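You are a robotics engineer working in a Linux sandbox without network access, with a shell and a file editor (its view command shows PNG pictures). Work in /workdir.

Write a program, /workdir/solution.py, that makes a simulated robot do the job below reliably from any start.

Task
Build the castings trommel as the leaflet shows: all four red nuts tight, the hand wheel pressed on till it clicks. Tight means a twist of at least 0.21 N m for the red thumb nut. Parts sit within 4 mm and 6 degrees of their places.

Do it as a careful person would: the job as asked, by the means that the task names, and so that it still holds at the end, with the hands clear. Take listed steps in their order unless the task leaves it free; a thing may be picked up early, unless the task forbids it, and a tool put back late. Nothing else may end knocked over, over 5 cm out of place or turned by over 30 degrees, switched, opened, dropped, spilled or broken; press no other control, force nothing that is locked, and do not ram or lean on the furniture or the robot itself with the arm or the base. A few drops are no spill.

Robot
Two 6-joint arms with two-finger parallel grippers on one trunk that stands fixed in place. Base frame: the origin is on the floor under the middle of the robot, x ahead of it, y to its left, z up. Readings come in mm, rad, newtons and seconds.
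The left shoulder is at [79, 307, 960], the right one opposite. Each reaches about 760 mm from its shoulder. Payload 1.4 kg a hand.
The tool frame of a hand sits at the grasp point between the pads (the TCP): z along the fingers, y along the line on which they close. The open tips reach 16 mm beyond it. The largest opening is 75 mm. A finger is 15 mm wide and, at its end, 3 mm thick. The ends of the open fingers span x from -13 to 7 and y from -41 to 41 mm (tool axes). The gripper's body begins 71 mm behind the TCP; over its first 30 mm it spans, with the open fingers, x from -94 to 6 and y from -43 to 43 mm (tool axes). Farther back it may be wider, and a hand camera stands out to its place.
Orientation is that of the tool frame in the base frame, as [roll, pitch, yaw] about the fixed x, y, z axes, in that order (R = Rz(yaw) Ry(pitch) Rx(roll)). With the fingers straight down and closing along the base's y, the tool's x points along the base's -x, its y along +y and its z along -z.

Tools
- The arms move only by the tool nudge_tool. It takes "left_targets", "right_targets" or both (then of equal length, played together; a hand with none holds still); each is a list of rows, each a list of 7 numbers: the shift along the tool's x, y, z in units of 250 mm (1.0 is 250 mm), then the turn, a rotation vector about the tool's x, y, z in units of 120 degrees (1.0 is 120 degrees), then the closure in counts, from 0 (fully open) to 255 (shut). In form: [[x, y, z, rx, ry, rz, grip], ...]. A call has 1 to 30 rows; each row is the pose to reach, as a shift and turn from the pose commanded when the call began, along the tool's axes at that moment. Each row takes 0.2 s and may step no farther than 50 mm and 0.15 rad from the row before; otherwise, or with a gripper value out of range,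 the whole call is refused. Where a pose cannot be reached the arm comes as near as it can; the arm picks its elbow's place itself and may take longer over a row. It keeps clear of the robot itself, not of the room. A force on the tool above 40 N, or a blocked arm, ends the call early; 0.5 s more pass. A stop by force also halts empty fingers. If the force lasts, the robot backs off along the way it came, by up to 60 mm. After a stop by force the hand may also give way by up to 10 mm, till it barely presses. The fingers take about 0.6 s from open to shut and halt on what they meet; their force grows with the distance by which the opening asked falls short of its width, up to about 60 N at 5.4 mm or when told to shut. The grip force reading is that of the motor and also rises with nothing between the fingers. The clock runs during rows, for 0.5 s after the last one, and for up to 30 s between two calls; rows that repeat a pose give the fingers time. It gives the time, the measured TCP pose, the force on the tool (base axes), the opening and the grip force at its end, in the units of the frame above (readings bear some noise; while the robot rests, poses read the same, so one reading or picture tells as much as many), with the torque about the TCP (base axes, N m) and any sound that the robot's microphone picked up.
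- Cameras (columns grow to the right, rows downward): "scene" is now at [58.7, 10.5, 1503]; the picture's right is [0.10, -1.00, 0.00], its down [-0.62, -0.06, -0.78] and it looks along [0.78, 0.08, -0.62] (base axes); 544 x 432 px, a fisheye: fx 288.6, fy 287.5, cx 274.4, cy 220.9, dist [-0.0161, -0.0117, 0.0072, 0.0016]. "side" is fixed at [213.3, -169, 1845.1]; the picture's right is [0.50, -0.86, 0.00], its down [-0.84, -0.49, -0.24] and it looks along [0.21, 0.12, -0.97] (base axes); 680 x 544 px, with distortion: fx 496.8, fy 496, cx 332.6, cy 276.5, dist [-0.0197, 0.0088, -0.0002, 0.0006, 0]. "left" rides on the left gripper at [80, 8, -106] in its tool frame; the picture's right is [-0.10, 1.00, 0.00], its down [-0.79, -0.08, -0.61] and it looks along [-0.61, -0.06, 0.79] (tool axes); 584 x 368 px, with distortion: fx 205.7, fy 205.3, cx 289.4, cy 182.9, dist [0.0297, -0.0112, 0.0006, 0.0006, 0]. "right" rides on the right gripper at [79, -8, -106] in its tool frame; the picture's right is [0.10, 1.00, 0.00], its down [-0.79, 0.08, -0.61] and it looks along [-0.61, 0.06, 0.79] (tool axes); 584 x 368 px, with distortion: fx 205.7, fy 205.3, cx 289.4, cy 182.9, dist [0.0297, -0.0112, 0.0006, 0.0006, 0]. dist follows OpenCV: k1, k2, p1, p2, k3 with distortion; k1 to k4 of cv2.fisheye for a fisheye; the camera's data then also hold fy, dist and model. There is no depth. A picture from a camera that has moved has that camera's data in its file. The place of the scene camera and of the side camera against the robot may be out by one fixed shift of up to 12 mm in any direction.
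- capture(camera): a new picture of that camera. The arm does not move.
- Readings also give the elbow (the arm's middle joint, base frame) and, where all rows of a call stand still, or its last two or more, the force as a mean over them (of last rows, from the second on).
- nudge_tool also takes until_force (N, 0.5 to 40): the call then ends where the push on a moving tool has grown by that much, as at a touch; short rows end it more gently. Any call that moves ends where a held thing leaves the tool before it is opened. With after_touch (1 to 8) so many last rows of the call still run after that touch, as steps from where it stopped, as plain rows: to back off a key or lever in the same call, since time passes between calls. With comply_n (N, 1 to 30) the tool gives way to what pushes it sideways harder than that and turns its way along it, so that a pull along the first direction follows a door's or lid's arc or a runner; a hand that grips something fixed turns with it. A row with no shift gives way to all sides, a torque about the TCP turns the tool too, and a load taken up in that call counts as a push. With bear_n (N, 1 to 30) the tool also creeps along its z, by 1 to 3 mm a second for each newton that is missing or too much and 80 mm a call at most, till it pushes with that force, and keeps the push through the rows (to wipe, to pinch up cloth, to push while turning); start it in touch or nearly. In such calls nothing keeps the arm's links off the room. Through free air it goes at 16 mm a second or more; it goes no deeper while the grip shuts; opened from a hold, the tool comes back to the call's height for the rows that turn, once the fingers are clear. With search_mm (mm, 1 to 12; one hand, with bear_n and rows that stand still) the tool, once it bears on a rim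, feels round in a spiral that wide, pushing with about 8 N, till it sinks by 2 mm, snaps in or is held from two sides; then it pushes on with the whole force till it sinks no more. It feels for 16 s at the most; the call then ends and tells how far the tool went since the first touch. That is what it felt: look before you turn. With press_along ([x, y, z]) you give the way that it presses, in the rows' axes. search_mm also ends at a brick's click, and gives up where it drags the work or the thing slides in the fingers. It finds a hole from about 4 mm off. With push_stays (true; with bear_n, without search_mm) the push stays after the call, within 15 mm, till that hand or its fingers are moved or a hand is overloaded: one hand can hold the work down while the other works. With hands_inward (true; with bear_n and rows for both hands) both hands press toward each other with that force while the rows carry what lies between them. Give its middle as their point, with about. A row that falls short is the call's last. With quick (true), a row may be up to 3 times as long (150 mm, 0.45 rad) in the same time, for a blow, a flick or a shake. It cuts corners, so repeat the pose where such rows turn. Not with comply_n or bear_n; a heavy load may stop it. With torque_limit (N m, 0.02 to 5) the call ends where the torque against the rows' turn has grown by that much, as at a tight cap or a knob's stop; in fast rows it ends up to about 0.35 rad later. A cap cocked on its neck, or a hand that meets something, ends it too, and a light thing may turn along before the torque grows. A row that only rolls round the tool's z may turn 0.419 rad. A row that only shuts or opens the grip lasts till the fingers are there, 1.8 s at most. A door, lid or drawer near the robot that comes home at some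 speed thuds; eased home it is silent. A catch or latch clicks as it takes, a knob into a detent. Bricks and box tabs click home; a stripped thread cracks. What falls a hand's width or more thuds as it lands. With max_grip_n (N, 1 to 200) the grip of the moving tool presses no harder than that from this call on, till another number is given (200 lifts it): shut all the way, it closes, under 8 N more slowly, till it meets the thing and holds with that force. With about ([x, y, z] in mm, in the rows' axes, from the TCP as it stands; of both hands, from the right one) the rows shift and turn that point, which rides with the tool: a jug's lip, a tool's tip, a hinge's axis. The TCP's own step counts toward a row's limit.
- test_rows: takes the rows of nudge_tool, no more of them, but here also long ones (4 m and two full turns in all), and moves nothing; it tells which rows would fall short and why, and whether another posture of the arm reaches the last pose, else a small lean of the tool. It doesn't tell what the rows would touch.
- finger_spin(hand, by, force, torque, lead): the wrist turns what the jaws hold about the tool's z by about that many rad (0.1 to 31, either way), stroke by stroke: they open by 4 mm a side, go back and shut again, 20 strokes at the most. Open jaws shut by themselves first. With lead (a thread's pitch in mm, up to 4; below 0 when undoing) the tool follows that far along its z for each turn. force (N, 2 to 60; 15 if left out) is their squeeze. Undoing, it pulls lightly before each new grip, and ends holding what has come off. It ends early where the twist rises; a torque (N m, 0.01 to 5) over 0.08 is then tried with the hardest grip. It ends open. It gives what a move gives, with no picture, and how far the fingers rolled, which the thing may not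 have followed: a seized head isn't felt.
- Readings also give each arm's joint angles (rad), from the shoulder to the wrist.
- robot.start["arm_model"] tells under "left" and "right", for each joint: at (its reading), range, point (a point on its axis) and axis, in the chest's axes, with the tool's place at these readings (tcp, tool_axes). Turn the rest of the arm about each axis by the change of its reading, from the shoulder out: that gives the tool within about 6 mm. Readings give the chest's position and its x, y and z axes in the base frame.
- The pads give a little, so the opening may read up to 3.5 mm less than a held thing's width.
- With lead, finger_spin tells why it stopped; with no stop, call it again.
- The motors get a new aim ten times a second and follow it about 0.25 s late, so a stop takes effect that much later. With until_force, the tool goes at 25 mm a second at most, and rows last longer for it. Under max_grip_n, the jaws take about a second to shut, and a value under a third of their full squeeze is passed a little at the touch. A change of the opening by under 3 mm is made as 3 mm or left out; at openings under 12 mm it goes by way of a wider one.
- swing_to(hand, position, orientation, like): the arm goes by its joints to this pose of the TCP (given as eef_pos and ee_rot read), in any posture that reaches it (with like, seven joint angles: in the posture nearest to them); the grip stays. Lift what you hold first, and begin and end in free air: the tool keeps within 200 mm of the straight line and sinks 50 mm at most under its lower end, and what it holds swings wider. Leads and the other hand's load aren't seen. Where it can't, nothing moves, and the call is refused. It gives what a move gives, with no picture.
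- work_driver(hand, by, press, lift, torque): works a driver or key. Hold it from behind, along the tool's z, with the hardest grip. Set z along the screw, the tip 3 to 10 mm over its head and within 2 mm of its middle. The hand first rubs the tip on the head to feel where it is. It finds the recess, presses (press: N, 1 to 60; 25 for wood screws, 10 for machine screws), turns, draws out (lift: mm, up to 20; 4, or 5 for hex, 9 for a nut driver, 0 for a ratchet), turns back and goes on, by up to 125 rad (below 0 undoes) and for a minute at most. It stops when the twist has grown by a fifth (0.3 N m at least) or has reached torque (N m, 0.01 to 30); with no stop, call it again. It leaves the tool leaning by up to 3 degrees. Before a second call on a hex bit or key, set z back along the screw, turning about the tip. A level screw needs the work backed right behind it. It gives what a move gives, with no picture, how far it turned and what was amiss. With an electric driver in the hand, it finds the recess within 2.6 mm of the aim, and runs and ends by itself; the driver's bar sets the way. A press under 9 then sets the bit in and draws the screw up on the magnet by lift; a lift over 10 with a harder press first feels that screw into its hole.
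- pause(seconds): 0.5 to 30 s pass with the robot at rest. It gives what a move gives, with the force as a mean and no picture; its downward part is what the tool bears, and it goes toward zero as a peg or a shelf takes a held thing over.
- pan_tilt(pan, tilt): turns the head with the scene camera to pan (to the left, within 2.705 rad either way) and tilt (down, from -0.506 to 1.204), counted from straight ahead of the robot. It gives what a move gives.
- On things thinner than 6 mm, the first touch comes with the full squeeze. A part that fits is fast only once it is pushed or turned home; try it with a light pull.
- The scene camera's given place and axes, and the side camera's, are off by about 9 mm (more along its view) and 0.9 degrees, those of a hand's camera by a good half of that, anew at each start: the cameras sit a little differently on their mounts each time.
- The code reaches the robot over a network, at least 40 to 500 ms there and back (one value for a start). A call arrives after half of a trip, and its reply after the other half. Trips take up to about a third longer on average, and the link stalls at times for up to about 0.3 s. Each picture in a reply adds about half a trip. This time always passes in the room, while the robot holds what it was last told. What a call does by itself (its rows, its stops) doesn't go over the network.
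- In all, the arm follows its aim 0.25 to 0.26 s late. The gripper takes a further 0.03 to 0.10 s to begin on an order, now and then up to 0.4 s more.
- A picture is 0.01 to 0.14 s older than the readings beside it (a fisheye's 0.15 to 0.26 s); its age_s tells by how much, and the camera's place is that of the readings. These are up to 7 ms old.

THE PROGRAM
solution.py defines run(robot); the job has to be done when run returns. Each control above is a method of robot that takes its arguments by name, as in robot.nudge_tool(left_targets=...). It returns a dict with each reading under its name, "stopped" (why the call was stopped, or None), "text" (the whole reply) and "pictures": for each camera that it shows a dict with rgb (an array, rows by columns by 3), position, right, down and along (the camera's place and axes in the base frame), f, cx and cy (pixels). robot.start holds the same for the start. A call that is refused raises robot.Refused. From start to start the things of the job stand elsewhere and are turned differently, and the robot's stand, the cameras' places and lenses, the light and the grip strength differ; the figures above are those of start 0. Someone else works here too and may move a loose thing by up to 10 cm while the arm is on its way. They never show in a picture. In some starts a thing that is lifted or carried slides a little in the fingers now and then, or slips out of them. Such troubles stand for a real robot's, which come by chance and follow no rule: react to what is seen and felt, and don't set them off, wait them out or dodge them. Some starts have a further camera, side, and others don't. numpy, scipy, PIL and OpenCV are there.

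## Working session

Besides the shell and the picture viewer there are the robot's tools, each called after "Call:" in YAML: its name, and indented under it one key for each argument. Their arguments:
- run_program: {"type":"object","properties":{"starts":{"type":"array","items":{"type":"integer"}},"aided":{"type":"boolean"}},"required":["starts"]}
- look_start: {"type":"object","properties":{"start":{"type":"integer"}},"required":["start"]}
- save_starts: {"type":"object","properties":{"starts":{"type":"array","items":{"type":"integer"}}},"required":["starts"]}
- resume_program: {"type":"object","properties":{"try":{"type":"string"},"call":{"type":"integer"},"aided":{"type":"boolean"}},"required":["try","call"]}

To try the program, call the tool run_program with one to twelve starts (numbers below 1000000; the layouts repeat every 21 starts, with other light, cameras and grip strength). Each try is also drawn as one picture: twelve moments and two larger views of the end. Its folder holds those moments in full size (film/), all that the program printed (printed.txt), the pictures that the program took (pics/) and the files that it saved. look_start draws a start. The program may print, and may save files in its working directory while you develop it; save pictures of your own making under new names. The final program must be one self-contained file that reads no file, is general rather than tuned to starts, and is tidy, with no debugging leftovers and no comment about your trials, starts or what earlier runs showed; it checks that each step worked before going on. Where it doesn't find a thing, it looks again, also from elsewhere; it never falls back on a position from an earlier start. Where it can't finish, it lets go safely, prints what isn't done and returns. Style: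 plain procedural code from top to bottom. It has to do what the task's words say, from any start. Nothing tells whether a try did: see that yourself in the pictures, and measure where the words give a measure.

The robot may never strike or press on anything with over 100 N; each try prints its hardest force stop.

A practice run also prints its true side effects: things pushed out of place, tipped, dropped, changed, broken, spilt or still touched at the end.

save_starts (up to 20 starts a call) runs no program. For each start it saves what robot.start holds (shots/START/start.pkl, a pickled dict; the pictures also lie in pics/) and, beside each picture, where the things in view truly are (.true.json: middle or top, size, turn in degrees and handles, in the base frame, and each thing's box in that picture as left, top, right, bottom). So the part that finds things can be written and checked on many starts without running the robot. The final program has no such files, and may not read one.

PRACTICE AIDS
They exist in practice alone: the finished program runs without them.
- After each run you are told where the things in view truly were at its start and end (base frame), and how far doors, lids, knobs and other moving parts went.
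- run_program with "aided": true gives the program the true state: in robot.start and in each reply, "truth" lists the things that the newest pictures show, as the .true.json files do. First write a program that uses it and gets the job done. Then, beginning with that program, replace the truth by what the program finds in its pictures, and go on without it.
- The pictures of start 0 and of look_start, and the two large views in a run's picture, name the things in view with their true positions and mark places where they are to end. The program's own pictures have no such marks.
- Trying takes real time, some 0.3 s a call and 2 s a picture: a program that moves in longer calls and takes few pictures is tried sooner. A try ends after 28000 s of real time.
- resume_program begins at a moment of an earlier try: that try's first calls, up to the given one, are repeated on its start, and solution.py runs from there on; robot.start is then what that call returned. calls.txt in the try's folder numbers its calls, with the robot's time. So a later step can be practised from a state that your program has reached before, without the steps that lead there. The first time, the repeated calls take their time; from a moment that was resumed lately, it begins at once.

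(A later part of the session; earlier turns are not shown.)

```bash
cd /workdir && wc -l src/*.py && ls runs | tail -15 && cat build.sh && cat dev/x5.py
```

```text
   204 src/a_geom.py
   105 src/b_parts.py
   171 src/c_see.py
    43 src/d_arm.py
   182 src/e_know.py
   268 src/f_find.py
   255 src/g_move.py
   211 src/h_plan.py
   206 src/i_look.py
   253 src/j_act.py
   281 src/k_work.py
    64 src/l_job.py
  2243 total
014_start1068
014_start1069
014_start1070
015_start1072
015_start1073
015_start1076
015_start1077
015_start1079
015_start1080
015_start1083
015_start1085
015_start1086
015_start1087
015_start1088
015_start1089
#!/bin/bash
cd /workdir; cat src/[a-z]_*.py dev/harness.py "$@" > solution.py; python3 -m py_compile solution.py && wc -l solution.py
def experiment(robot): full_run(robot)
```

```bash
cd /workdir && cat src/f_find.py src/i_look.py
```

```text
# ---------------------------------------------------------------- finding a thing anywhere on the table

HUES = ('grey', 'wood', 'beech', 'yellow', 'orange', 'red', 'green', 'blue')
RANDOM = np.random.default_rng(0)
GROUND = dict(T=np.eye(4), on=None)


def table_front():
    return the('table')['T'][0, 3]


def ground_under(points):
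    height = np.full(np.shape(points)[:-1], TABLE)
    for thing in things_of(*LANDMARKS):
        if thing['found']:
            half, top = ((152, 92), 14) if thing['kind'] == 'bed' else ((142, 170), BOARD)
            height[(np.abs(apply(inv(thing['T']), points)[..., :2]) < half).all(-1)] = TABLE + top
    return height


def hue_of(chroma):
    misses = []
    for name in HUES:
        c = np.float32(PAINTS[name][1:])
        share = np.clip(chroma @ c / (c @ c), *((0.8, 1.3) if name in ('wood', 'beech') else (0.6, 2)))
        misses.append(norm(chroma - share[..., None] * c))
    return np.argmin(misses, 0).astype(np.uint8)


def blot(view, mask, things):
    for thing in things:
        points = apply(thing['T'], thing['shape']['corners'])
        if apply(inv(view['T']), points)[:, 2].min() > 5:
            cv2.fillConvexPoly(mask, cv2.convexHull(pixels(view, points).clip(-3000, 3000).astype(np.int32)), 0)
    return mask


def keep_view(view):
    """Keeps the view for later searches, with the hue of each pixel and the pixels that the hand leaves free."""
    camera, tone = view['camera'], tones(view['rgb'])
    view.update(T=camera['T'], slopes={}, from_bed=inv(the('bed')['T']) @ camera['T'])
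    view['free'] = blot(view, np.ones(tone.shape[:2], np.uint8), [t for t in scene_of(camera) if t.get('mask')])
    view['free'][230:] *= not camera['hand']
    spots = np.mgrid[250:600:8, -450:600:8, TABLE + 5:TABLE + 6].reshape(3, -1).T
    uv = pixels(view, spots)
    u, v = uv[in_picture(view, uv)].astype(int).T
    chroma = tone[v, u, 1:][view['free'][v, u] > 0]
    chroma, white = np.r_[chroma, chroma - PAINTS['wood'][1:]], np.array([0.08, 0.13])
    for width in (0.06, 0.04, 0.02):
        weight = np.exp(-0.5 * (norm(chroma - white) / width) ** 2)
        white = (weight @ chroma + white) / (weight.sum() + 1)
    view['hue'] = hue_of(tone[..., 1:] - np.float32(white))
    WORLD['views'] = WORLD['views'][:1] + WORLD['views'][1:][-9:] + [view]


def clues(view):
    """Maps of where the view is unexplained, dark or rich in edges, and of the edges' directions at three blurs."""
    tone = cv2.GaussianBlur(tones(view['rgb']), (0, 0), 0.7)
    du, dv = cv2.Sobel(tone, -1, 1, 0), cv2.Sobel(tone, -1, 0, 1)
    grain = np.stack([(du * du - dv * dv).sum(-1), 2 * (du * dv).sum(-1)], -1) / ((du * du + dv * dv).sum(-1)[..., None] + 0.55 ** 2)
    lines = np.zeros_like(grain)
    for thing in things_of('table', *LANDMARKS):
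        if thing['found']:
            edge = outline(view, thing, [thing], 3000)
            for uv, (a, b) in zip(edge['uv'], edge['normal']):
                ends = np.rint([uv + (4 * b, -4 * a), uv - (4 * b, -4 * a)]).astype(int).tolist()
                cv2.line(lines, *ends, (a * a - b * b, 2 * a * b), 6)
    grain *= 1 - 0.95 * np.clip((unit(grain) * lines).sum(-1, keepdims=True), 0, 1) ** 2
    free = cv2.erode(blot(view, view['free'].copy(), [t for t in known() if t['kind'] == 'leaflet']), np.ones((9, 9), np.uint8))
    free = blot(view, free, [t for t in known() if t['kind'] not in LANDMARKS + ('table',)])
    free = cv2.erode(free, np.ones((3, 3), np.uint8), borderValue=0).astype(np.float32)
    around = cv2.GaussianBlur(tone[..., 0] * free, (0, 0), 25) / (cv2.GaussianBlur(free, (0, 0), 25) + 1e-6)
    grains = [cv2.GaussianBlur(grain * free[..., None], (0, 0), blur) for blur in (1.8, 1.2, 0.6)]
    return dict(view=view, free=free, dark=np.clip((around - tone[..., 0]) * 2, 0, 1),
                grains=[1.3 * g / (norm(g)[..., None] + 0.6) for g in grains],
                busy=np.clip(7 * cv2.GaussianBlur(norm(grain) ** 2 * free, (0, 0), 2.5 if view['fisheye'] else 4), 0, 1))


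def likeness(clue, paint):
    hue, hues = hue_of(np.float32(paint[1:])), clue['view']['hue']
    like = (hues == hue).astype(np.float32)
    if paint[0] < -1:
        like = np.maximum(0.4 * like * clue['busy'], clue['dark'] * (hues <= 1))
    elif hue == 0:
        like = like * np.sqrt(clue['busy']) * (1 - clue['dark']) if paint[0] > 0 else (like + np.float32(0.8) * (hues == 1)) * clue['busy']
    return cv2.GaussianBlur(like, (0, 0), 1.2)


def pattern(shape, rest):
    """The thing as it rests on the ground about its middle, with edge and face points that mostly show from above."""
    rng = np.random.default_rng(0)
    T = at(*-apply(rest, shape['centre'])[:2], -apply(rest, shape['points'])[:, 2].min()) @ rest
    thing, shown, spots = dict(shape=shape, T=T), np.zeros(len(shape['points'])), []
    points = apply(T, shape['points'])
    for eye in apply(rz(np.arange(6) * PI / 3 + 0.3), (500, 0, 800)):
        to_eye = apply(inv(T), eye) - shape['points']
        on = np.flatnonzero(shape['sharp'] | ((to_eye * shape['n1']).sum(1) * (to_eye * shape['n2']).sum(1) < 0))
        shown[on] += cast([thing], eye, unit(points[on] - eye))[0] > norm(points[on] - eye) - 0.8
        rays = unit(centre_of(thing) + rng.uniform(-1, 1, (300, 3)) * shape['radius'] - eye)
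        depth, owner, paint = cast([thing], eye, rays)
        spots.append(np.c_[eye + depth[:, None] * rays, paint][owner == 0])
    shown *= 1 + (np.abs(points[:, :2]).max(1) > 140)
    some, spots = rng.choice(len(points), 90, replace=False, p=shown ** 2 / (shown ** 2).sum()), rng.permutation(np.concatenate(spots))[:45]
    paints, which = np.unique(spots[:, 3:], axis=0, return_inverse=True)
    return dict(T=T, foot=rng.permutation(points[points[:, 2] < 1.5])[:30], points=points[some],
                ahead=apply(T, shape['points'] + shape['along'])[some], spots=spots[:, :3], paints=paints, which=which.ravel())


def rested(tries, foot):
    """The poses of a thing with this foot at each x, y and yaw: level, or leaning on the edge of a board."""
    T = at(*tries[:, :2].T, TABLE) @ rz(tries[:, 2])
    T[:, 2, 3] = ground_under(T[:, :3, 3])
    for board in things_of(*BOARDS):
        if board['found'] and norm(foot).max() < 140:
            middle, points = apply(inv(board['T']), T[:, :3, 3]), apply(inv(board['T']) @ T, foot)
            axis = (np.abs(middle[:, :2]) - (142, 170)).argmax(1)
            out = np.eye(3)[axis] * np.sign(middle)
            far = (points * out[:, None]).sum(-1).max(1)
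            leans = (T[:, 2, 3] == TABLE) & (np.abs(points[..., :2]) < (141, 169)).all(-1).any(1)
            slope = leans * BOARD / np.maximum(far - np.where(axis, 170, 142), 20)
            T[:, :3, :3] = Rotation.from_rotvec(np.cross(Z, out @ board['T'][:3, :3].T) * slope[:, None]).as_matrix() @ T[:, :3, :3]
            T[:, 2, 3] += slope * (far - (middle * out).sum(1))
    return T


def rate(poses, form, maps, level, edges, spots):
    """How well the colours and edges in all the views bear out each pose."""
    sums = np.zeros((4, len(poses)))
    for clue, likes in maps:
        view = clue['view']
        size = view['focal'][0] / norm(poses[:, :3, 3] - view['T'][:3, 3])
        seen = np.flatnonzero(in_picture(view, pixels(view, poses[:, :3, 3]), -10) & (view['fisheye'] | (size > 0.33)))
        for k in np.array_split(seen, len(seen) // 1000 + 1)[:len(seen)]:
            uv, weight = pixels(view, apply(poses[k], form['spots'][:spots])), np.minimum(size[k], 1)
            free = sample(clue['free'], uv)
            like = sum(sample(image, uv) * (form['which'][:spots] == n) for n, image in enumerate(likes))
            sums[:2, k] += weight * [(like * free).mean(1), free.mean(1)]
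            if edges:
                uv = pixels(view, apply(poses[k], form['points'][:edges]))
                a, b = np.moveaxis(pixels(view, apply(poses[k], form['ahead'][:edges])) - uv, -1, 0)
                grain, free = sample(clue['grains'][level], uv), sample(clue['free'], uv)
                agree = (grain[..., 0] * (b * b - a * a) - grain[..., 1] * 2 * a * b) / (a * a + b * b + 1e-3)
                sums[2:, k] += weight * [(agree * free).mean(1), free.mean(1)]
    return sums[0] / (sums[1] + 0.1) * (sums[2] / (sums[3] + 0.1) + 0.1)


def candidates(kind, rest, all_clues, near, within, count=4):
    """The likeliest poses of such a thing, within some x, y and yaw of a place, with their rates."""
    form = pattern(SHAPES[kind], rest)
    maps, size = [(clue, [likeness(clue, paint) for paint in form['paints']]) for clue in all_clues], SHAPES[kind]['radius']
    tries = near + RANDOM.uniform(-1, 1, (int(within[0] * within[1] / 12) + 300, 3)) * within
    many = min(5000 if kind in ('stand', 'hopper', 'white_pan') else 2000, 3 * len(tries))
    for number, spots, jitter in ((3 * many, 12, 1.5), (many, 24, 4 / size)):
        colour = rate(rested(tries, form['foot'][:1]), form, maps, 0, 0, spots) ** 4 * (tries[:, 0] > table_front()) + 1e-12
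        tries = tries[RANDOM.choice(len(tries), number, p=colour / colour.sum())]
        tries += RANDOM.normal(size=(number, 3)) * [4, 4, jitter * within[2] / PI]
    for level, keep, width in ((0, many // 100 + 10, 1), (0, 16, 0.6), (1, 9, 0.4), (2, 6, 0.2), (2, count, 0)):
        poses = rested(tries, form['foot'])
        score, best = rate(poses, form, maps, level, *((45, 20) if width == 1 else (90, 45))), []
        for _ in range(keep):
            best.append((score.max(), score.argmax()))
            apart = wrap(tries - tries[score.argmax()], np.array([1e5, 1e5, PERIODS.get(kind, 2 * PI)]))
            score[norm(apart * [1, 1, 0.6 * size]) < 8 + size / 8] -= 1
        tries = tries[[k for _, k in best]]
        tries = np.r_[tries, (tries + RANDOM.normal(size=(35, keep, 3)) * [4, 4, 7 / size] * (1 + size / 150) * width).reshape(-1, 3)]
    return [(score, poses[k] @ form['T']) for score, k in best]


def examine(shape, T, C, views):
    """Refines a pose in the three views that show it best. Returns the pose, its covariance and how well it fits."""
    def worth(view):
        uv = pixels(view, apply(T, shape['points'][::7]))
        return (sample(view['free'], uv[None])[0] * in_picture(view, uv)).mean() * view['focal'][0] / norm(view['T'][:3, 3] - T[:3, 3])
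    scores = []
    for view in sorted(views, key=worth)[:-4:-1]:
        thing = dict(shape=shape, T=T)
        fit = match(view, [thing], known() + [thing], centre_of(thing), C + spread(1, 1, 1, 0.5, 0.5, 0.5), count=2, most=200)
        gain = C @ inv(np.eye(6) + fit['info'] @ (C + spread(1, 1, 1, 1, 1, 1)))
        T, C = twist(gain @ fit['pull'], fit['centre']) @ T, C - gain @ fit['info'] @ C
        scores.append((fit['score'], worth(view) + 1e-6))
    return T, (C + C.T) / 2, np.average([s for s, _ in scores], weights=[w for _, w in scores])


def level_out(thing):
    """A thing that stands about upright on one level stands exactly so."""
    T, points = thing['T'], thing['shape']['points']
    foot = apply(T, points[points[:, 2] < 0.1])
    heights = ground_under(np.concatenate([foot + 4 * way for way in (X, -X, Y, -Y)]))
    if np.ptp(heights) == 0 and T[2, 2] > np.cos(6 * DEG + 2 / thing['shape']['radius']) and abs(T[2, 3] - heights[0]) < 4:
        info = np.diag([0.3, 0.3 * DEG, 0.3 * DEG] ** np.full(3, -2.0))
        learn(sway(thing, T[:3, 3])[2:5], info, info @ np.r_[heights[0] - T[2, 3], np.cross(T[:3, 2], Z)[:2]], np.zeros((3, 3)))


def overlaps(thing, T):
    others = [other for other in obstacles(thing)[:-1] if other['shape']['radius'] < 150]
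    return thing['shape']['radius'] < 150 and (gaps(apply(T, skin_of(thing)), 0.0, others) < -0.5).mean() > 0.08


def hub_first(T, views):
    """A lying drum looks nearly the same either way round. Returns the pose with its blue hub at the end where that shows."""
    poses, hub, votes = [T, T @ at(z=180) @ rx(PI)], RANDOM.uniform((-7, -7, 182), (7, 7, 191), (60, 3)), [0, 0]
    for view in views:
        for k in (0, 1):
            points, eye = apply(poses[k], hub), view['T'][:3, 3]
            uv, instead = pixels(view, points), cast([dict(the('drum'), T=poses[1 - k])], eye, unit(points - eye))[2]
            u, v = uv[in_picture(view, uv) & (norm(instead - PAINTS['blue']) > 0.01)].round().astype(int).T
            votes[k] += (view['hue'][v, u] == HUES.index('blue')).sum()
    note('hub', votes=np.array(votes))
    return poses[np.argmax(votes)]


def find(thing, all_clues, near, within, least=0.16):
    """Searches the views for the thing, upright first and then lying. Tells whether it was found."""
    kind, shape, views = thing['kind'], thing['shape'], [clue['view'] for clue in all_clues]
    thing['found'], best = False, (least, None, None)
    thing['results'] = []
    C = spread(2.5, 2.5, 2, 4, 4, 4) if shape['radius'] < 150 else spread(4, 4, 0.1, 0.05, 0.05, 2)
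    for rest in [np.eye(4)] + OTHER_RESTS.get(kind, []) + [np.eye(4)]:
        found = candidates(kind, rest, all_clues, near, within)
        for score, T in found:
            if score > 0.65 * found[0][0] and score > 2.5 * best[0] ** 2 and best[0] < 0.3 and not overlaps(thing, T):
                T, left, fit = examine(shape, T, C, views)
                handicap = 0.04 * (best[1] is not None and best[1][2, 2] > 0.9 > rest[2, 2])
                best = max(best, (np.sqrt(score) * fit - handicap, T, left), key=lambda r: r[0])
                thing['results'].append((np.sqrt(score) * fit, score, fit))
        if best[0] > 0.21:
            break
    for view in views:
        view['slopes'] = {}
    if best[1] is not None:
        suppose(thing, hub_first(best[1], views) if kind == 'drum' and best[1][2, 2] < 0.5 else best[1], best[2] + C / 4, GROUND)
        if kind not in LANDMARKS + ('leaflet', 'roller'):
            level_out(thing)
        for clue in all_clues:
            blot(clue['view'], clue['free'], [thing] * (kind not in LANDMARKS))
    return thing['found']


def find_table(view):
    """The table's front edge is the strongest step from dark to bright along the rows ahead of the robot."""
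    spots = np.mgrid[140:400:2, -400:500:20, TABLE:TABLE + 1][..., 0].transpose(1, 2, 0)
    rows = tones(sample(view['rgb'], pixels(view, spots)))[..., 0]
    suppose(the('table'), at(spots[2 + np.median(rows[4:] - rows[:-4], 1).argmax(), 0, 0], 0, TABLE), spread(25, 0.1, 0.1, 0.01, 0.01, 3), GROUND)


def fit_at(thing, T):
    """How well the kept views bear out that the thing is about here."""
    found, thing['found'] = thing['found'], False
    fit = examine(thing['shape'], T, spread(3, 3, 0.5, 0.1, 0.1, 2), WORLD['views'])[2]
    thing['found'] = found
    return fit


def tell_ends_apart():
    """The bed's outline is the same either way round. Takes it to lie the way that its ribs and rods fit."""
    bed = the('bed')
    fits = [fit_at(bed, bed['T'] @ rz(turn)) for turn in (0, PI)]
    note('ends', fits=100 * np.array(fits))
    if fits[1] > fits[0]:
        suppose(bed, bed['T'] @ rz(PI), spread(3, 3, 0.1, 0.05, 0.05, 2), bed)


def find_boards(all_clues):
    for board, side in zip(things_of(*BOARDS), (1, -1)):
        if not board['found']:
            find(board, all_clues, (table_front() + 220, the('bed')['T'][1, 3] + 320 * side, -PI / 2), (100, 180, 0.12), 0.07)


# ---------------------------------------------------------------- looking

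KIT = ['drum', 'orange_pan', 'black_pan', 'wheel', 'brush'] + ['roller'] * 4 + ['nut'] * 4 + ['post'] * 2 + ['white_pan', 'hopper', 'stand', 'stand']
NUDGED = spread(2, 2, 1, 2, 2, 3)


def snapshot(camera):
    return dict(make_view(call('capture', camera=camera['name'])['pictures'][camera['name']]), camera=camera, T=camera['T'])


def look(camera, target=None):
    """Takes a picture and learns how the camera sits from the fingers and the landmarks, or the one by the target. Returns the view."""
    view, hand = snapshot(camera), camera['hand']
    if hand and not hand['holds'] and hand['width'] > 30 and hand['looks'] < 7:
        measure(view, hand['parts'][:2], 0.5, rough=3)
        hand['looks'] += 1
    marks = [thing for thing in things_of(*LANDMARKS) if in_picture(view, pixels(view, apply(thing['T'], skin_of(thing)))).mean() > 0.15
             and thing['found'] and not (hand and norm(centre_of(thing) - camera['T'][:3, 3]) > 560)]
    if marks and min(np.trace(doubt(thing, camera)[:3, :3]) for thing in marks) > 4 ** 2:
        measure(view, marks, 0.25, rough=8)
    if target and ground_under(centre_of(target)) > TABLE + BOARD:
        marks = things_of('bed')
    for thing in marks[::-1]:
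        measure(view, [thing], 0.3, rough=1.5 if thing['kind'] == 'bed' else 3)
    return view


def look_from_above(hand, bearing, reach, tilt=0.0, roll=0.0):
    q = plain_joints(hand, at(*hand['shoulder']) @ rz(bearing) @ at(reach, 0, 45) @ ry(PI - tilt) @ rz(roll))
    travel(hand, np.clip(q, LOWEST + 0.05, HIGHEST - 0.05), 75.0)
    keep_view(look(hand['camera']))


def survey(hand):
    """Looks at the bed and at the hand's own side of the table from several places."""
    side, to_bed = hand['side'], the('bed')['T'][:3, 3] - hand['shoulder']
    park(other_hand(hand))
    for place in ((np.arctan2(to_bed[1], to_bed[0]), 350), (0, 450, 0.26, 0.5 * side), (0.55 * side, 380, 0.1, -0.4 * side), (0.15 * side, 250)):
        look_from_above(hand, *place)


def fresh_clues():
    for view in WORLD['views']:
        view['T'] = the('bed')['T'] @ view['from_bed'] if view['camera']['hand'] else view['camera']['T']
    return [clues(view) for view in WORLD['views']]


def find_in_holder(thing):
    """Looks for a roller in the cradles, or a post on the pegs."""
    holders = dict(roller=[the('left_board')['T'] @ at(*p, 29) @ ry(PI / 2) for p in CRADLES],
                   post=[the('right_board')['T'] @ at(*p, BOARD) for p in POST_PEGS])
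    for T in holders.get(thing['kind'], []):
        if all(norm(other['T'][:3, 3] - T[:3, 3]) > 15 for other in known()):
            T, C, fit = examine(thing['shape'], T, spread(2, 2, 1, 2, 2, 2), WORLD['views'])
            if fit > 0.28:
                suppose(thing, T, C + spread(1, 1, 1, 1, 1, 1), the('bed'))
                return True
    return False


def wake_up(robot):
    """Starts with nothing known, lifts the arms out of the way and turns the head to the table."""
    WORLD.update(robot=robot, P=np.zeros((0, 0)), blocks=[], things=[], hands=[], views=[], sweep=[], clicks=0)
    add_hands(robot.start)
    for kind in ['table', 'leaflet', *LANDMARKS] + KIT:
        add_thing(kind)
    for hand in WORLD['hands']:
        follow(hand, spaced(hand, [hand['q'], np.r_[hand['q'][0], PARKED[1:]], PARKED * [hand['side'], 1, 1, 1, 1, 1]], 40))
    call('pan_tilt', pan=0.1, tilt=1.05)
    call('pause', seconds=0.5)
    WORLD['head'] = add_camera('scene', make_view(call('capture', camera='scene')['pictures']['scene'])['T'], spread(7, 7, 10, 0.6, 0.6, 0.6))


def head_view():
    """Takes the arms out of the way and begins the kept views anew with one from the head."""
    for hand in WORLD['hands']:
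        park(hand)
    WORLD['views'] = []
    keep_view(snapshot(WORLD['head']))
    return WORLD['views'][0]


def find_landmarks():
    """Finds the table, the bed, the boards and the leaflet from the head, and makes sure of them with the hands' cameras."""
    view, bed = head_view(), the('bed')
    for thing in WORLD['things']:
        thing['found'] = False
    find_table(view)
    measure(view, things_of('table'), 0.05, rough=8)
    seen = [clues(view)]
    if not (find(bed, seen, (table_front() + 250, 50, 0), (200, 400, PI), 0.1) or find(bed, seen, (500, 50, 0), (300, 600, PI), 0.06)):
        raise RuntimeError('the bed was not found')
    find_boards(seen)
    find(the('leaflet'), seen, (table_front() + 420, bed['T'][1, 3], 0), (120, 300, 0.3), 0.07)
    for thing in WORLD['things']:
        thing['found'] |= bool(thing['on'])
        if thing['found'] and thing['kind'] in LANDMARKS:
            measure(view, [thing], 0.25, rough=2)
    for least in (0.33, 0.28, 0.2):
        for hand in WORLD['hands'][::-1]:
            survey(hand)
        all_clues = fresh_clues()
        tell_ends_apart()
        for board in things_of(*BOARDS):
            note('board', fit=100 * fit_at(board, board['T']))
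            board['found'] = board['found'] and fit_at(board, board['T']) > least
        if all(board['found'] for board in things_of(*BOARDS)):
            return all_clues
        find_boards(fresh_clues())
    raise RuntimeError('the two boards were not found')


def search(thing, all_clues, reaches, least=0.16):
    """Searches ever farther round the place where the thing was last seen, or round its board. Tells whether it was found."""
    board = the('left_board' if thing['kind'] in ('drum', 'hopper', 'stand', 'roller') else 'right_board')
    if not thing['T'][:3, 3].any():
        thing['T'] = thing['local'] = at(40) @ board['T']
        reaches = reaches[-1:]
    return find_in_holder(thing) or any(find(thing, all_clues, centre_of(thing) * [1, 1, 0], (reach, reach, PI), least) for reach in reaches)


def take_stock():
    """Finds the bed and all the parts."""
    all_clues = find_landmarks()
    for thing in things_of(*dict.fromkeys(KIT)):
        if not thing['found']:
            search(thing, all_clues, (55, 280))


def find_again(thing):
    """Searches new pictures for a thing that is not where it was: from above its last place, then from all round."""
    thing['found'], last = False, centre_of(thing)
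    near, far = sorted(WORLD['hands'], key=lambda hand: norm(last - hand['shoulder']))
    x, y, _ = last - near['shoulder']
    measure(head_view(), things_of('bed'), 0.25, rough=2)
    for roll in RANDOM.uniform((-0.8, 0.2), (-0.2, 0.8)):
        look_from_above(near, np.arctan2(y, x), np.clip(np.hypot(x, y) - 70, 230, 450), np.hypot(x, y) / 2500, roll)
    for hand, reaches, least in ((None, [115], 0.18), (near, [115, 300], 0.16), (far, [115, 300, 600], 0.12)):
        if hand:
            survey(hand)
        if search(thing, fresh_clues(), reaches, least):
            return
    raise RuntimeError('the ' + thing['kind'] + ' was not found')


def onlooker(hand, point, axis, unlike):
    """Takes a free hand to where its camera sees this point, from another side of the axis than unlike. Tells whether there is such a place."""
    other, count = other_hand(hand), 2500
    bearing, tilt, roll, u, v, distance = RANDOM.uniform((-PI, 0, -PI, -0.7, -0.65, 150), (PI, 1.5, PI, 0.7, -0.2, 330), (count, 6)).T
    tools = rz(bearing) @ ry(PI - tilt) @ rz(roll)
    sights = ((tools @ hand['camera']['local'])[:, :3, :3] @ unit(np.c_[u, v, np.ones(count)])[..., None])[..., 0]
    eyes = point - distance[:, None] * sights
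    q = joints_for(hand, shifted(tools, eyes - (tools @ hand['camera']['local'])[:, :3, 3]))
    alike = unit(np.cross(sights, axis)) @ unit(np.cross(point - unlike['T'][:3, 3], axis))
    costs = distance / 100 + 1.5 * alike ** 2 + 3 * (sights @ axis + 0.45 * axis[2]) ** 2 + np.where(joint_room(q) > 0.1, 0, np.inf)
    balls, things = balls_of(other, other['q'][None], other['width'])[0], known() + [ROOM]
    screens = [thing for thing in obstacles() if norm(centre_of(thing) - point) > 10]
    for k in np.argsort(costs)[:min(150, np.isfinite(costs).sum())]:
        line = eyes[k] + np.arange(0, distance[k] - 25, 5)[:, None] * sights[k]
        if (gaps(line, 0.0, screens).min() > 6 and (norm(line[:, None] - balls) - RADII).min() > 6
                and clearance(hand, q[k][None], 50.0, things)[0] > 28):
            travel(hand, q[k], 50.0)
            return True
    return False


def sight(hand, thing, loose=NUDGED):
    """Measures a thing that is not held with the hand's camera. Tells whether it is there."""
    thing['found'] = True
    there = measure(look(hand['camera'], thing), [thing], 0.33, loose)['good']
    thing['found'] = there or bool(thing['on']) or thing['kind'] in LANDMARKS
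    return there


def inspect(thing):
    """Takes a close look at a thing from a new side. Tells whether it is there."""
    for hand in sorted(WORLD['hands'], key=lambda hand: norm(hand['T'][:3, 3] - centre_of(thing))):
        thing['found'] = True
        park(other_hand(hand))
        if onlooker(hand, centre_of(thing), Z, hand['camera']) and sight(hand, thing, 2 * NUDGED):
            return True
    thing['found'] = bool(thing['on'])
    return False


def mind_tall_things():
    """Checks from the head that the tall loose things, which an arm could knock over, still stand where they did."""
    tall = [thing for thing in things_of('drum', 'hopper') if not thing['on']]
    view = tall and snapshot(WORLD['head'])
    balls = np.concatenate([balls_of(hand, hand['q'][None], hand['width']) for hand in WORLD['hands']])
    for thing in tall:
        centre = centre_of(thing)
        hidden = (norm(np.cross(balls - centre, unit(view['T'][:3, 3] - centre))) - RADII).min() < 25
        score = match(view, [thing], known(), centre, doubt(thing, WORLD['head']) + NUDGED, 1, 200)['score']
        note('tall', kind=thing['kind'], hidden=hidden, score=score)
        if not thing['found'] or (score < 0.28 and not hidden and is_tall(thing)):
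            find_again(thing)


def mind_landmarks():
    """Checks from the head that the bed and the boards lie where they did, and takes stock anew if not."""
    view = head_view()
    if not all(thing['found'] and measure(view, [thing], 0.25, rough=3)['good'] for thing in things_of(*LANDMARKS)):
        take_stock()
```

```bash
cd /workdir && cat src/j_act.py src/l_job.py
```

```text
# ---------------------------------------------------------------- taking and setting

PADS = 9 * Z


def in_fingers(thing, hand, slide, turn):
    """The covariance of a held thing that may slide and turn between the pads."""
    A = recentre(apply(hand['T'], PADS), centre_of(thing))
    return A @ turned(spread(slide, min(0.4 * slide, 0.5), slide, min(turn, 1.0), turn, min(turn, 1.0)), hand['T']) @ A.T


def take_hold(thing, hand, G):
    """The fingers have shut on the thing, which squares it to their pads."""
    free = np.array([1, 0, 1, 0, 1, 0])
    A = recentre(apply(hand['T'], PADS), centre_of(thing)) @ np.kron(np.eye(2), hand['T'][:3, :3])
    T = hand['T'] @ twist(free * twist_of(inv(hand['T']) @ thing['T'] @ G, PADS), PADS) @ inv(G)
    suppose(thing, T, in_fingers(thing, hand, 1.0, 1.2), thing, hand, A * free @ inv(A))
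    hand.update(holds=thing, grip=hand['width'])


def reach_for(hand, thing, grasp, opening):
    """Puts the open fingers round the thing, with the tool at this pose in the thing's frame."""
    tool = thing['T'] @ grasp
    travel(hand, joints_for(hand, shifted(tool, way_back(tool))), opening)
    for leeway in (1, 1.2, 1.5):
        if not sight(hand, thing):
            raise RuntimeError('the ' + thing['kind'] + ' is not where it was')
        level_out(thing)
        tool = thing['T'] @ grasp
        approach(hand, tool, way_back(tool, 20), 20)
        approach(hand, tool, way_back(tool, 20))
        note('at grasp', miss=(inv(tool) @ hand['T'])[:3, 3])
        if (np.abs(inv(tool) @ hand['T'])[:3, 3] < leeway * np.array([4.5, 3.5, 4])).all():
            return
        glide(hand, shifted(hand['T'], way_back(tool)))
    raise RuntimeError('the fingers do not get round the ' + thing['kind'])


def pick_up(thing, plan):
    hand = plan['hand']
    park(other_hand(hand))
    reach_for(hand, thing, plan['tool'], plan['opening'])
    set_fingers(hand, SHUT, max_grip_n=200)
    note('shut', width=hand['width'], due=plan['width'])
    if abs(hand['width'] + 1 - plan['width']) < 4:
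        take_hold(thing, hand, plan['G'])
        skin, start = apply(thing['T'], skin_of(thing)), hand['T']
        lift = next((h for h in (40, 70, 100) if gaps(skin + h * Z, 0.0, things_of(*LANDMARKS)).min() > 4), 140)
        glide(hand, shifted(start, lift * Z), 8)
        note('lifted', short=lift - (hand['T'] - start)[2, 3])
        if (hand['T'] - start)[2, 3] > lift - 20:
            return
        glide(hand, start, 8)
    open_up(hand)
    thing['found'] = False
    raise RuntimeError('the fingers did not lift the ' + thing['kind'])


def open_up(hand):
    """Eases the arm, opens the fingers as far as there is room and draws them back."""
    thing, hand['holds'] = hand['holds'], None
    openings = np.minimum(hand['width'] + np.array([15, 12, 9, 7]), 75)
    room = clearance(hand, np.array([hand['q']] * 4), openings, obstacles(), alone=True)
    rows = rows_to(hand['aim'], [plain_pose(hand, hand['q'])] * 5)
    opening = openings[np.minimum(room, min(room.max() - 0.3, 3)).argmax()]
    if thing:
        suppose(thing, thing['T'], spread(1, 1, 1.5, 1.5, 1.5, 1.5), thing)
    play([(hand, rows, np.r_[np.full(len(rows) - 3, hand['opening']), np.full(3, opening)])])
    clear = shifted(hand['T'], way_back(hand['T']))
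    if not glide(hand, clear):
        glide(hand, clear)


def watch(thing, view):
    """Tells from the view of the hand that holds it whether the thing has slid in the fingers, or swung down."""
    hand, scene = thing['hand'], [other for other in scene_of(view['camera']) if other is not thing]
    pivot, options = hand['T'] @ at(*PADS), []
    for swing, slide, turn in [(0, 0.2, 0.3)] + [(a, 3.5, 8) for a in np.arange(-4, 5) * 16 * DEG]:
        trial = dict(thing, T=pivot @ ry(swing) @ inv(pivot) @ thing['T'])
        if abs(swing) < 20 * DEG or centre_of(trial)[2] < centre_of(thing)[2] - 4:
            fit = match(view, [trial], scene + [trial], centre_of(trial), doubt(thing, view['camera']) + in_fingers(trial, hand, slide, turn), 2, 200)
            T = twist(fit['d'], fit['centre']) @ trial['T']
            options.append((fit['score'] - 0.07 * (slide > 1) - 0.15 * min(norm(logr(T @ inv(thing['T']))), 0.5), T))
    best = max(options, key=lambda option: option[0])
    note('watch', s=np.array([o[0] for o in options]) * 100, moved=twist_of(inv(hand['T']) @ best[1] @ inv(thing['T']) @ hand['T'], PADS) / [1, 1, 1, DEG, DEG, DEG], slid=best is not options[0])
    slid = best is not options[0] and best[0] > 0.24
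    if slid:
        suppose(thing, best[1], in_fingers(thing, hand, 1.5, 2.5), hand, hand)
    return slid


def tool_at(thing, goal, height):
    """The pose of the tool that holds the thing this high over its place."""
    return goal['base']['T'] @ at(z=height) @ goal['place'] @ inv(thing['local'])


def offset_of(thing, goal):
    return (inv(goal['base']['T']) @ thing['T'] - goal['place'])[:3, 3]


def like_places(thing, goal):
    return goal['place'] @ (spins(24) if thing['kind'] == 'nut' else ALIKE[thing['kind']])


def axis_of(goal):
    return goal['base']['T'][:3, 2]


def misfit(thing, goal):
    """How far the thing is from its place: the shift of its middle and its turn."""
    places = goal['base']['T'] @ like_places(thing, goal)
    nearest = places[(places[:, :3, :3] * thing['T'][:3, :3]).sum((1, 2)).argmax()]
    turn = angle(nearest[:3, 2], thing['T'][:3, 2]) if thing['kind'] in ROUND else norm(logr(thing['T'] @ inv(nearest)))
    return centre_of(thing) - apply(nearest, thing['shape']['centre']), turn


def bring_over(thing, goal):
    """Carries the held thing to a little over its place. Returns the goal, turned as the grasp suits it."""
    hand, height = thing['hand'], goal['entry'] + 22
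    for _ in range(3):
        places, grasp = like_places(thing, goal), dict(G=inv(thing['local']), width=hand['width'])
        costs = sum(np.minimum(place_costs(hand, thing, goal['base']['T'] @ at(z=slack) @ places, axis_of(goal) * (height - slack), [grasp]), 100)
                    for slack in (0, 3))
        if costs.min() >= 200:
            break
        goal = dict(goal, place=places[costs.argmin()])
        travel(hand, joints_for(hand, tool_at(thing, goal, height)))
        view = look(hand['camera'], goal['base'])
        watch(thing, view)
        measure(view, [thing], 0.3)
        if misfit(thing, goal)[1] < 10 * DEG:
            return goal
    raise RuntimeError('the ' + thing['kind'] + ' has swung too far in the fingers')


def rub(hand, tool, axis, length, width, force, turn=0.0, count=27):
    """Presses against the axis and rubs to and fro about this tool pose, in strokes along the way that the arm gives most."""
    J = np.cross(axis, jacobian(hand, hand['q'])[:3].T)
    across, k = np.linalg.eigh(J.T / STIFFNESS @ J)[1][:, -1] * RANDOM.choice([1, -1]), np.arange(count) + 1
    shifts = np.outer(length * np.sin(k * PI / 3), np.cross(axis, across)) + np.outer(np.linspace(-width, width, count), across)
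    poses = [twist(np.r_[shift, axis * turn * np.sin(n * PI / 4.5)], tool[:3, 3]) @ tool for n, shift in zip(k, shifts)]
    follow(hand, leading(hand, poses + [tool, shifted(tool, -0.5 * axis)], -force * axis))


def look_on(thing, goal, unlike):
    """Measures the held thing against its place with the camera of the other hand."""
    hand, base = thing['hand'], goal['base']
    helper, height = other_hand(hand), apply(goal['place'], thing['shape']['corners'])[:, 2].min() + goal['entry'] + 3
    if helper['opening'] != SHUT and onlooker(helper, apply(base['T'], np.r_[goal['place'][:2, 3], height]), axis_of(goal), unlike):
        view = look(helper['camera'], base)
        if base['on']:
            measure(view, [base], 0.3, NUDGED / 4)
        measure(view, [thing], 0.3, in_fingers(thing, hand, 1.0, 1.5))


def enter(thing, goal):
    """Sets the held thing onto its stud or into its socket: by sight, then by trying round about and rubbing on the rim."""
    hand, axis, entry = thing['hand'], axis_of(goal), goal['entry']
    hidden, inside = thing['kind'] in ('post', 'hopper'), max(entry - 4, 2.5)
    for attempt in range(11):
        approach(hand, tool_at(thing, goal, entry - 1.5), 12 * axis, 7.5)
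        view = look(hand['camera'], goal['base'])
        if watch(thing, view):
            measure(view, [thing], 0.3)
        if attempt + hidden in (1, 2, 7):
            look_on(thing, goal, (hand if attempt + hidden == 1 else other_hand(hand))['camera'])
        note('hover', off=offset_of(thing, goal) - entry * Z, attempt=attempt)
        aside = (attempt > 1) * (1 + 0.2 * attempt) * (goal['base']['T'] @ rz(2.4 * attempt))[:3, 0]
        if not approach(hand, shifted(tool_at(thing, goal, entry - 1.5), aside), 11 * axis, stride=5, force=-2.5 * axis):
            break
        note('peck', off=offset_of(thing, goal) - entry * Z)
        height = offset_of(thing, goal)[2]
        if height > inside:
            size = 1.5 if attempt or hidden else 1.0
            rub(hand, tool_at(thing, goal, height), axis, 4.5 * size, 2 * size, 2.5)
            note('rub', off=offset_of(thing, goal) - entry * Z)
        offset = offset_of(thing, goal)
        if offset[2] < inside and norm(offset[:2]) < (4 if thing['kind'] in PANS else 8):
            return
    raise RuntimeError('the ' + thing['kind'] + ' does not go in')


def seat(thing, goal):
    """Lowers the held thing the rest of the way, and shakes it down where it sticks."""
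    hand, axis = thing['hand'], axis_of(goal)
    glide(hand, tool_at(thing, goal, 0), 7, -2 * axis)
    note('down', off=offset_of(thing, goal))
    for force in (3, 4, 7):
        height = offset_of(thing, goal)[2]
        if height > 0.3 + 0.4 * force:
            rub(hand, tool_at(thing, goal, min(height / 2, 3)), axis, 2 + force, force / 2, force, 3 * DEG, 18)
            note('shaken', off=offset_of(thing, goal))


def set_down(thing, spot):
    """Sets the held thing down on a free spot."""
    hand, table = thing['hand'], the('table')
    goal = bring_over(thing, dict(base=table, place=inv(table['T']) @ spot, entry=9))
    approach(hand, tool_at(thing, goal, -1), 25 * Z, stride=6, force=-2 * Z)
    open_up(hand)
    if spot[2, 2] < 0.99 or not sight(hand, thing):
        find_again(thing)


def set_aside(thing):
    plan = plan_transfer(thing, np.full((2, len(GRASPS[thing['kind']])), np.inf))
    if not plan:
        thing['found'] = False
        raise RuntimeError('no hand can take the ' + thing['kind'] + ' out of the way')
    pick_up(thing, plan)
    set_down(thing, plan['spot'])


def fetch(thing, goal):
    """Takes the thing in a grasp with which it can go to its place, by way of a free spot if need be."""
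    for _ in range(5):
        if not thing['found']:
            find_again(thing)
        goals, lift = goal['base']['T'] @ at(z=1) @ like_places(thing, goal), axis_of(goal) * (goal['entry'] + 22)
        plan = plan_transfer(thing, np.array([place_costs(hand, thing, goals, lift, GRASPS[thing['kind']]).min(0) for hand in WORLD['hands']]))
        if not plan:
            set_aside(blocker_of(thing))
            continue
        pick_up(thing, plan)
        if plan['spot'] is None:
            return
        set_down(thing, plan['spot'])
    raise RuntimeError('the ' + thing['kind'] + ' could not be brought within reach')


def in_place(thing, goal):
    shift, turn = misfit(thing, goal)
    note('misfit ' + thing['kind'], found=thing['found'], shift=shift @ the('bed')['T'][:3, :3], turn=turn / DEG)
    return norm(shift) < (3.3 if thing['kind'] in PANS else 4.2) and shift[2] < 2.4 and turn < 3 * DEG + 1.2 / thing['shape']['radius']


def check_place(hand, thing, goal):
    if not (sight(hand, thing) and in_place(thing, goal) or any(inspect(thing) and in_place(thing, goal) for _ in range(2))):
        raise RuntimeError('the ' + thing['kind'] + ' does not sit in its place')


def mount(thing, goal):
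    """Takes the thing to its place and checks that it sits there."""
    fetch(thing, goal)
    hand, goal = thing['hand'], bring_over(thing, goal)
    enter(thing, goal)
    park(other_hand(hand))
    seat(thing, goal)
    open_up(hand)
    check_place(hand, thing, goal)
    suppose(thing, thing['T'], np.zeros((6, 6)), thing, goal['base'])


# ---------------------------------------------------------------- the job

# The leaflet's steps: what is done, to which part, its place on the bed (the wheel's on the drum), and from what height it goes on.
STEPS = ([(mount, 'stand', at(*p, 14), 28.5) for p in STUDS] + [(screw_on, 'nut', at(*p, 26), 9) for p in STUDS]
         + [(mount, 'roller', at(x, y, 58.7) @ ry(PI / 2), 26) for x in (85, -85) for y in (42, -42)]
         + [(mount, kind, at(x, 0, 14), 5) for kind, x in (('black_pan', -33.9), ('orange_pan', 33.9), ('white_pan', 126.2))]
         + [(mount, 'post', at(*p, 14), 126) for p in RODS] + [(mount, 'brush', at(0, 67.2, 108), 32)]
         + [(screw_on, 'nut', at(*p, 124), 9) for p in RODS]
         + [(mount, 'drum', DRUM_PLACE, 5), (mount, 'hopper', at(-124.8, 0, 14), 24), (press_on, 'wheel', at(z=192), 12)])


def clear_hands():
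    """Lets go of whatever the hands hold, a loose thing on a free spot, and takes them out of the way."""
    hands = WORLD['hands']
    ease([hand for hand in hands if hand['opening'] == SHUT] or hands)
    for hand in hands:
        if not hand['holds'] and clearance(hand, hand['q'][None], hand['width'], obstacles(), alone=True)[0] < 8:
            open_up(hand)
    for hand in sorted(hands, key=lambda hand: bool(hand['holds'])):
        if hand['holds']:
            set_down(hand['holds'], handiest_spot(hand, hand['holds'], inv(hand['holds']['local']), hand['width']))
        park(hand)


def persist(action, *arguments, tries=5):
    """Does a step, and begins it anew with clear hands if it goes wrong. Tells whether it worked."""
    for attempt in range(tries):
        try:
            if attempt:
                clear_hands()
                mind_landmarks()
            action(*arguments)
            return True
        except (RuntimeError, WORLD['robot'].Refused) as trouble:
            print('Trouble:', trouble)
    return False


def do_step(action, thing, goal):
    loosen(the('bed'), spread(0.7, 0.7, 0.05, 0.02, 0.02, 0.25))
    mind_tall_things()
    action(thing, goal)


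def build():
    """Goes through the leaflet. Returns the kinds of the parts that are not in place."""
    if not (persist(take_stock) and persist(place_bed)):
        return [kind for _, kind, _, _ in STEPS]
    for number, (action, kind, place, entry) in enumerate(STEPS):
        goal = dict(base=the('drum' if kind == 'wheel' else 'bed'), place=place, entry=entry)
        thing = min((thing for thing in things_of(kind) if not thing['on']),
                    key=lambda thing: (not thing['found'], kind == 'nut' and thing['T'][2, 2] < 0.9, norm(offset_of(thing, goal))))
        if not persist(do_step, action, thing, goal):
            return [kind for _, kind, _, _ in STEPS[number:]]
    return []


def run(robot):
    wake_up(robot)
    undone = build()
    persist(clear_hands)
    print('Not done: ' + ', '.join(undone) if undone else 'The trommel is built.')
```

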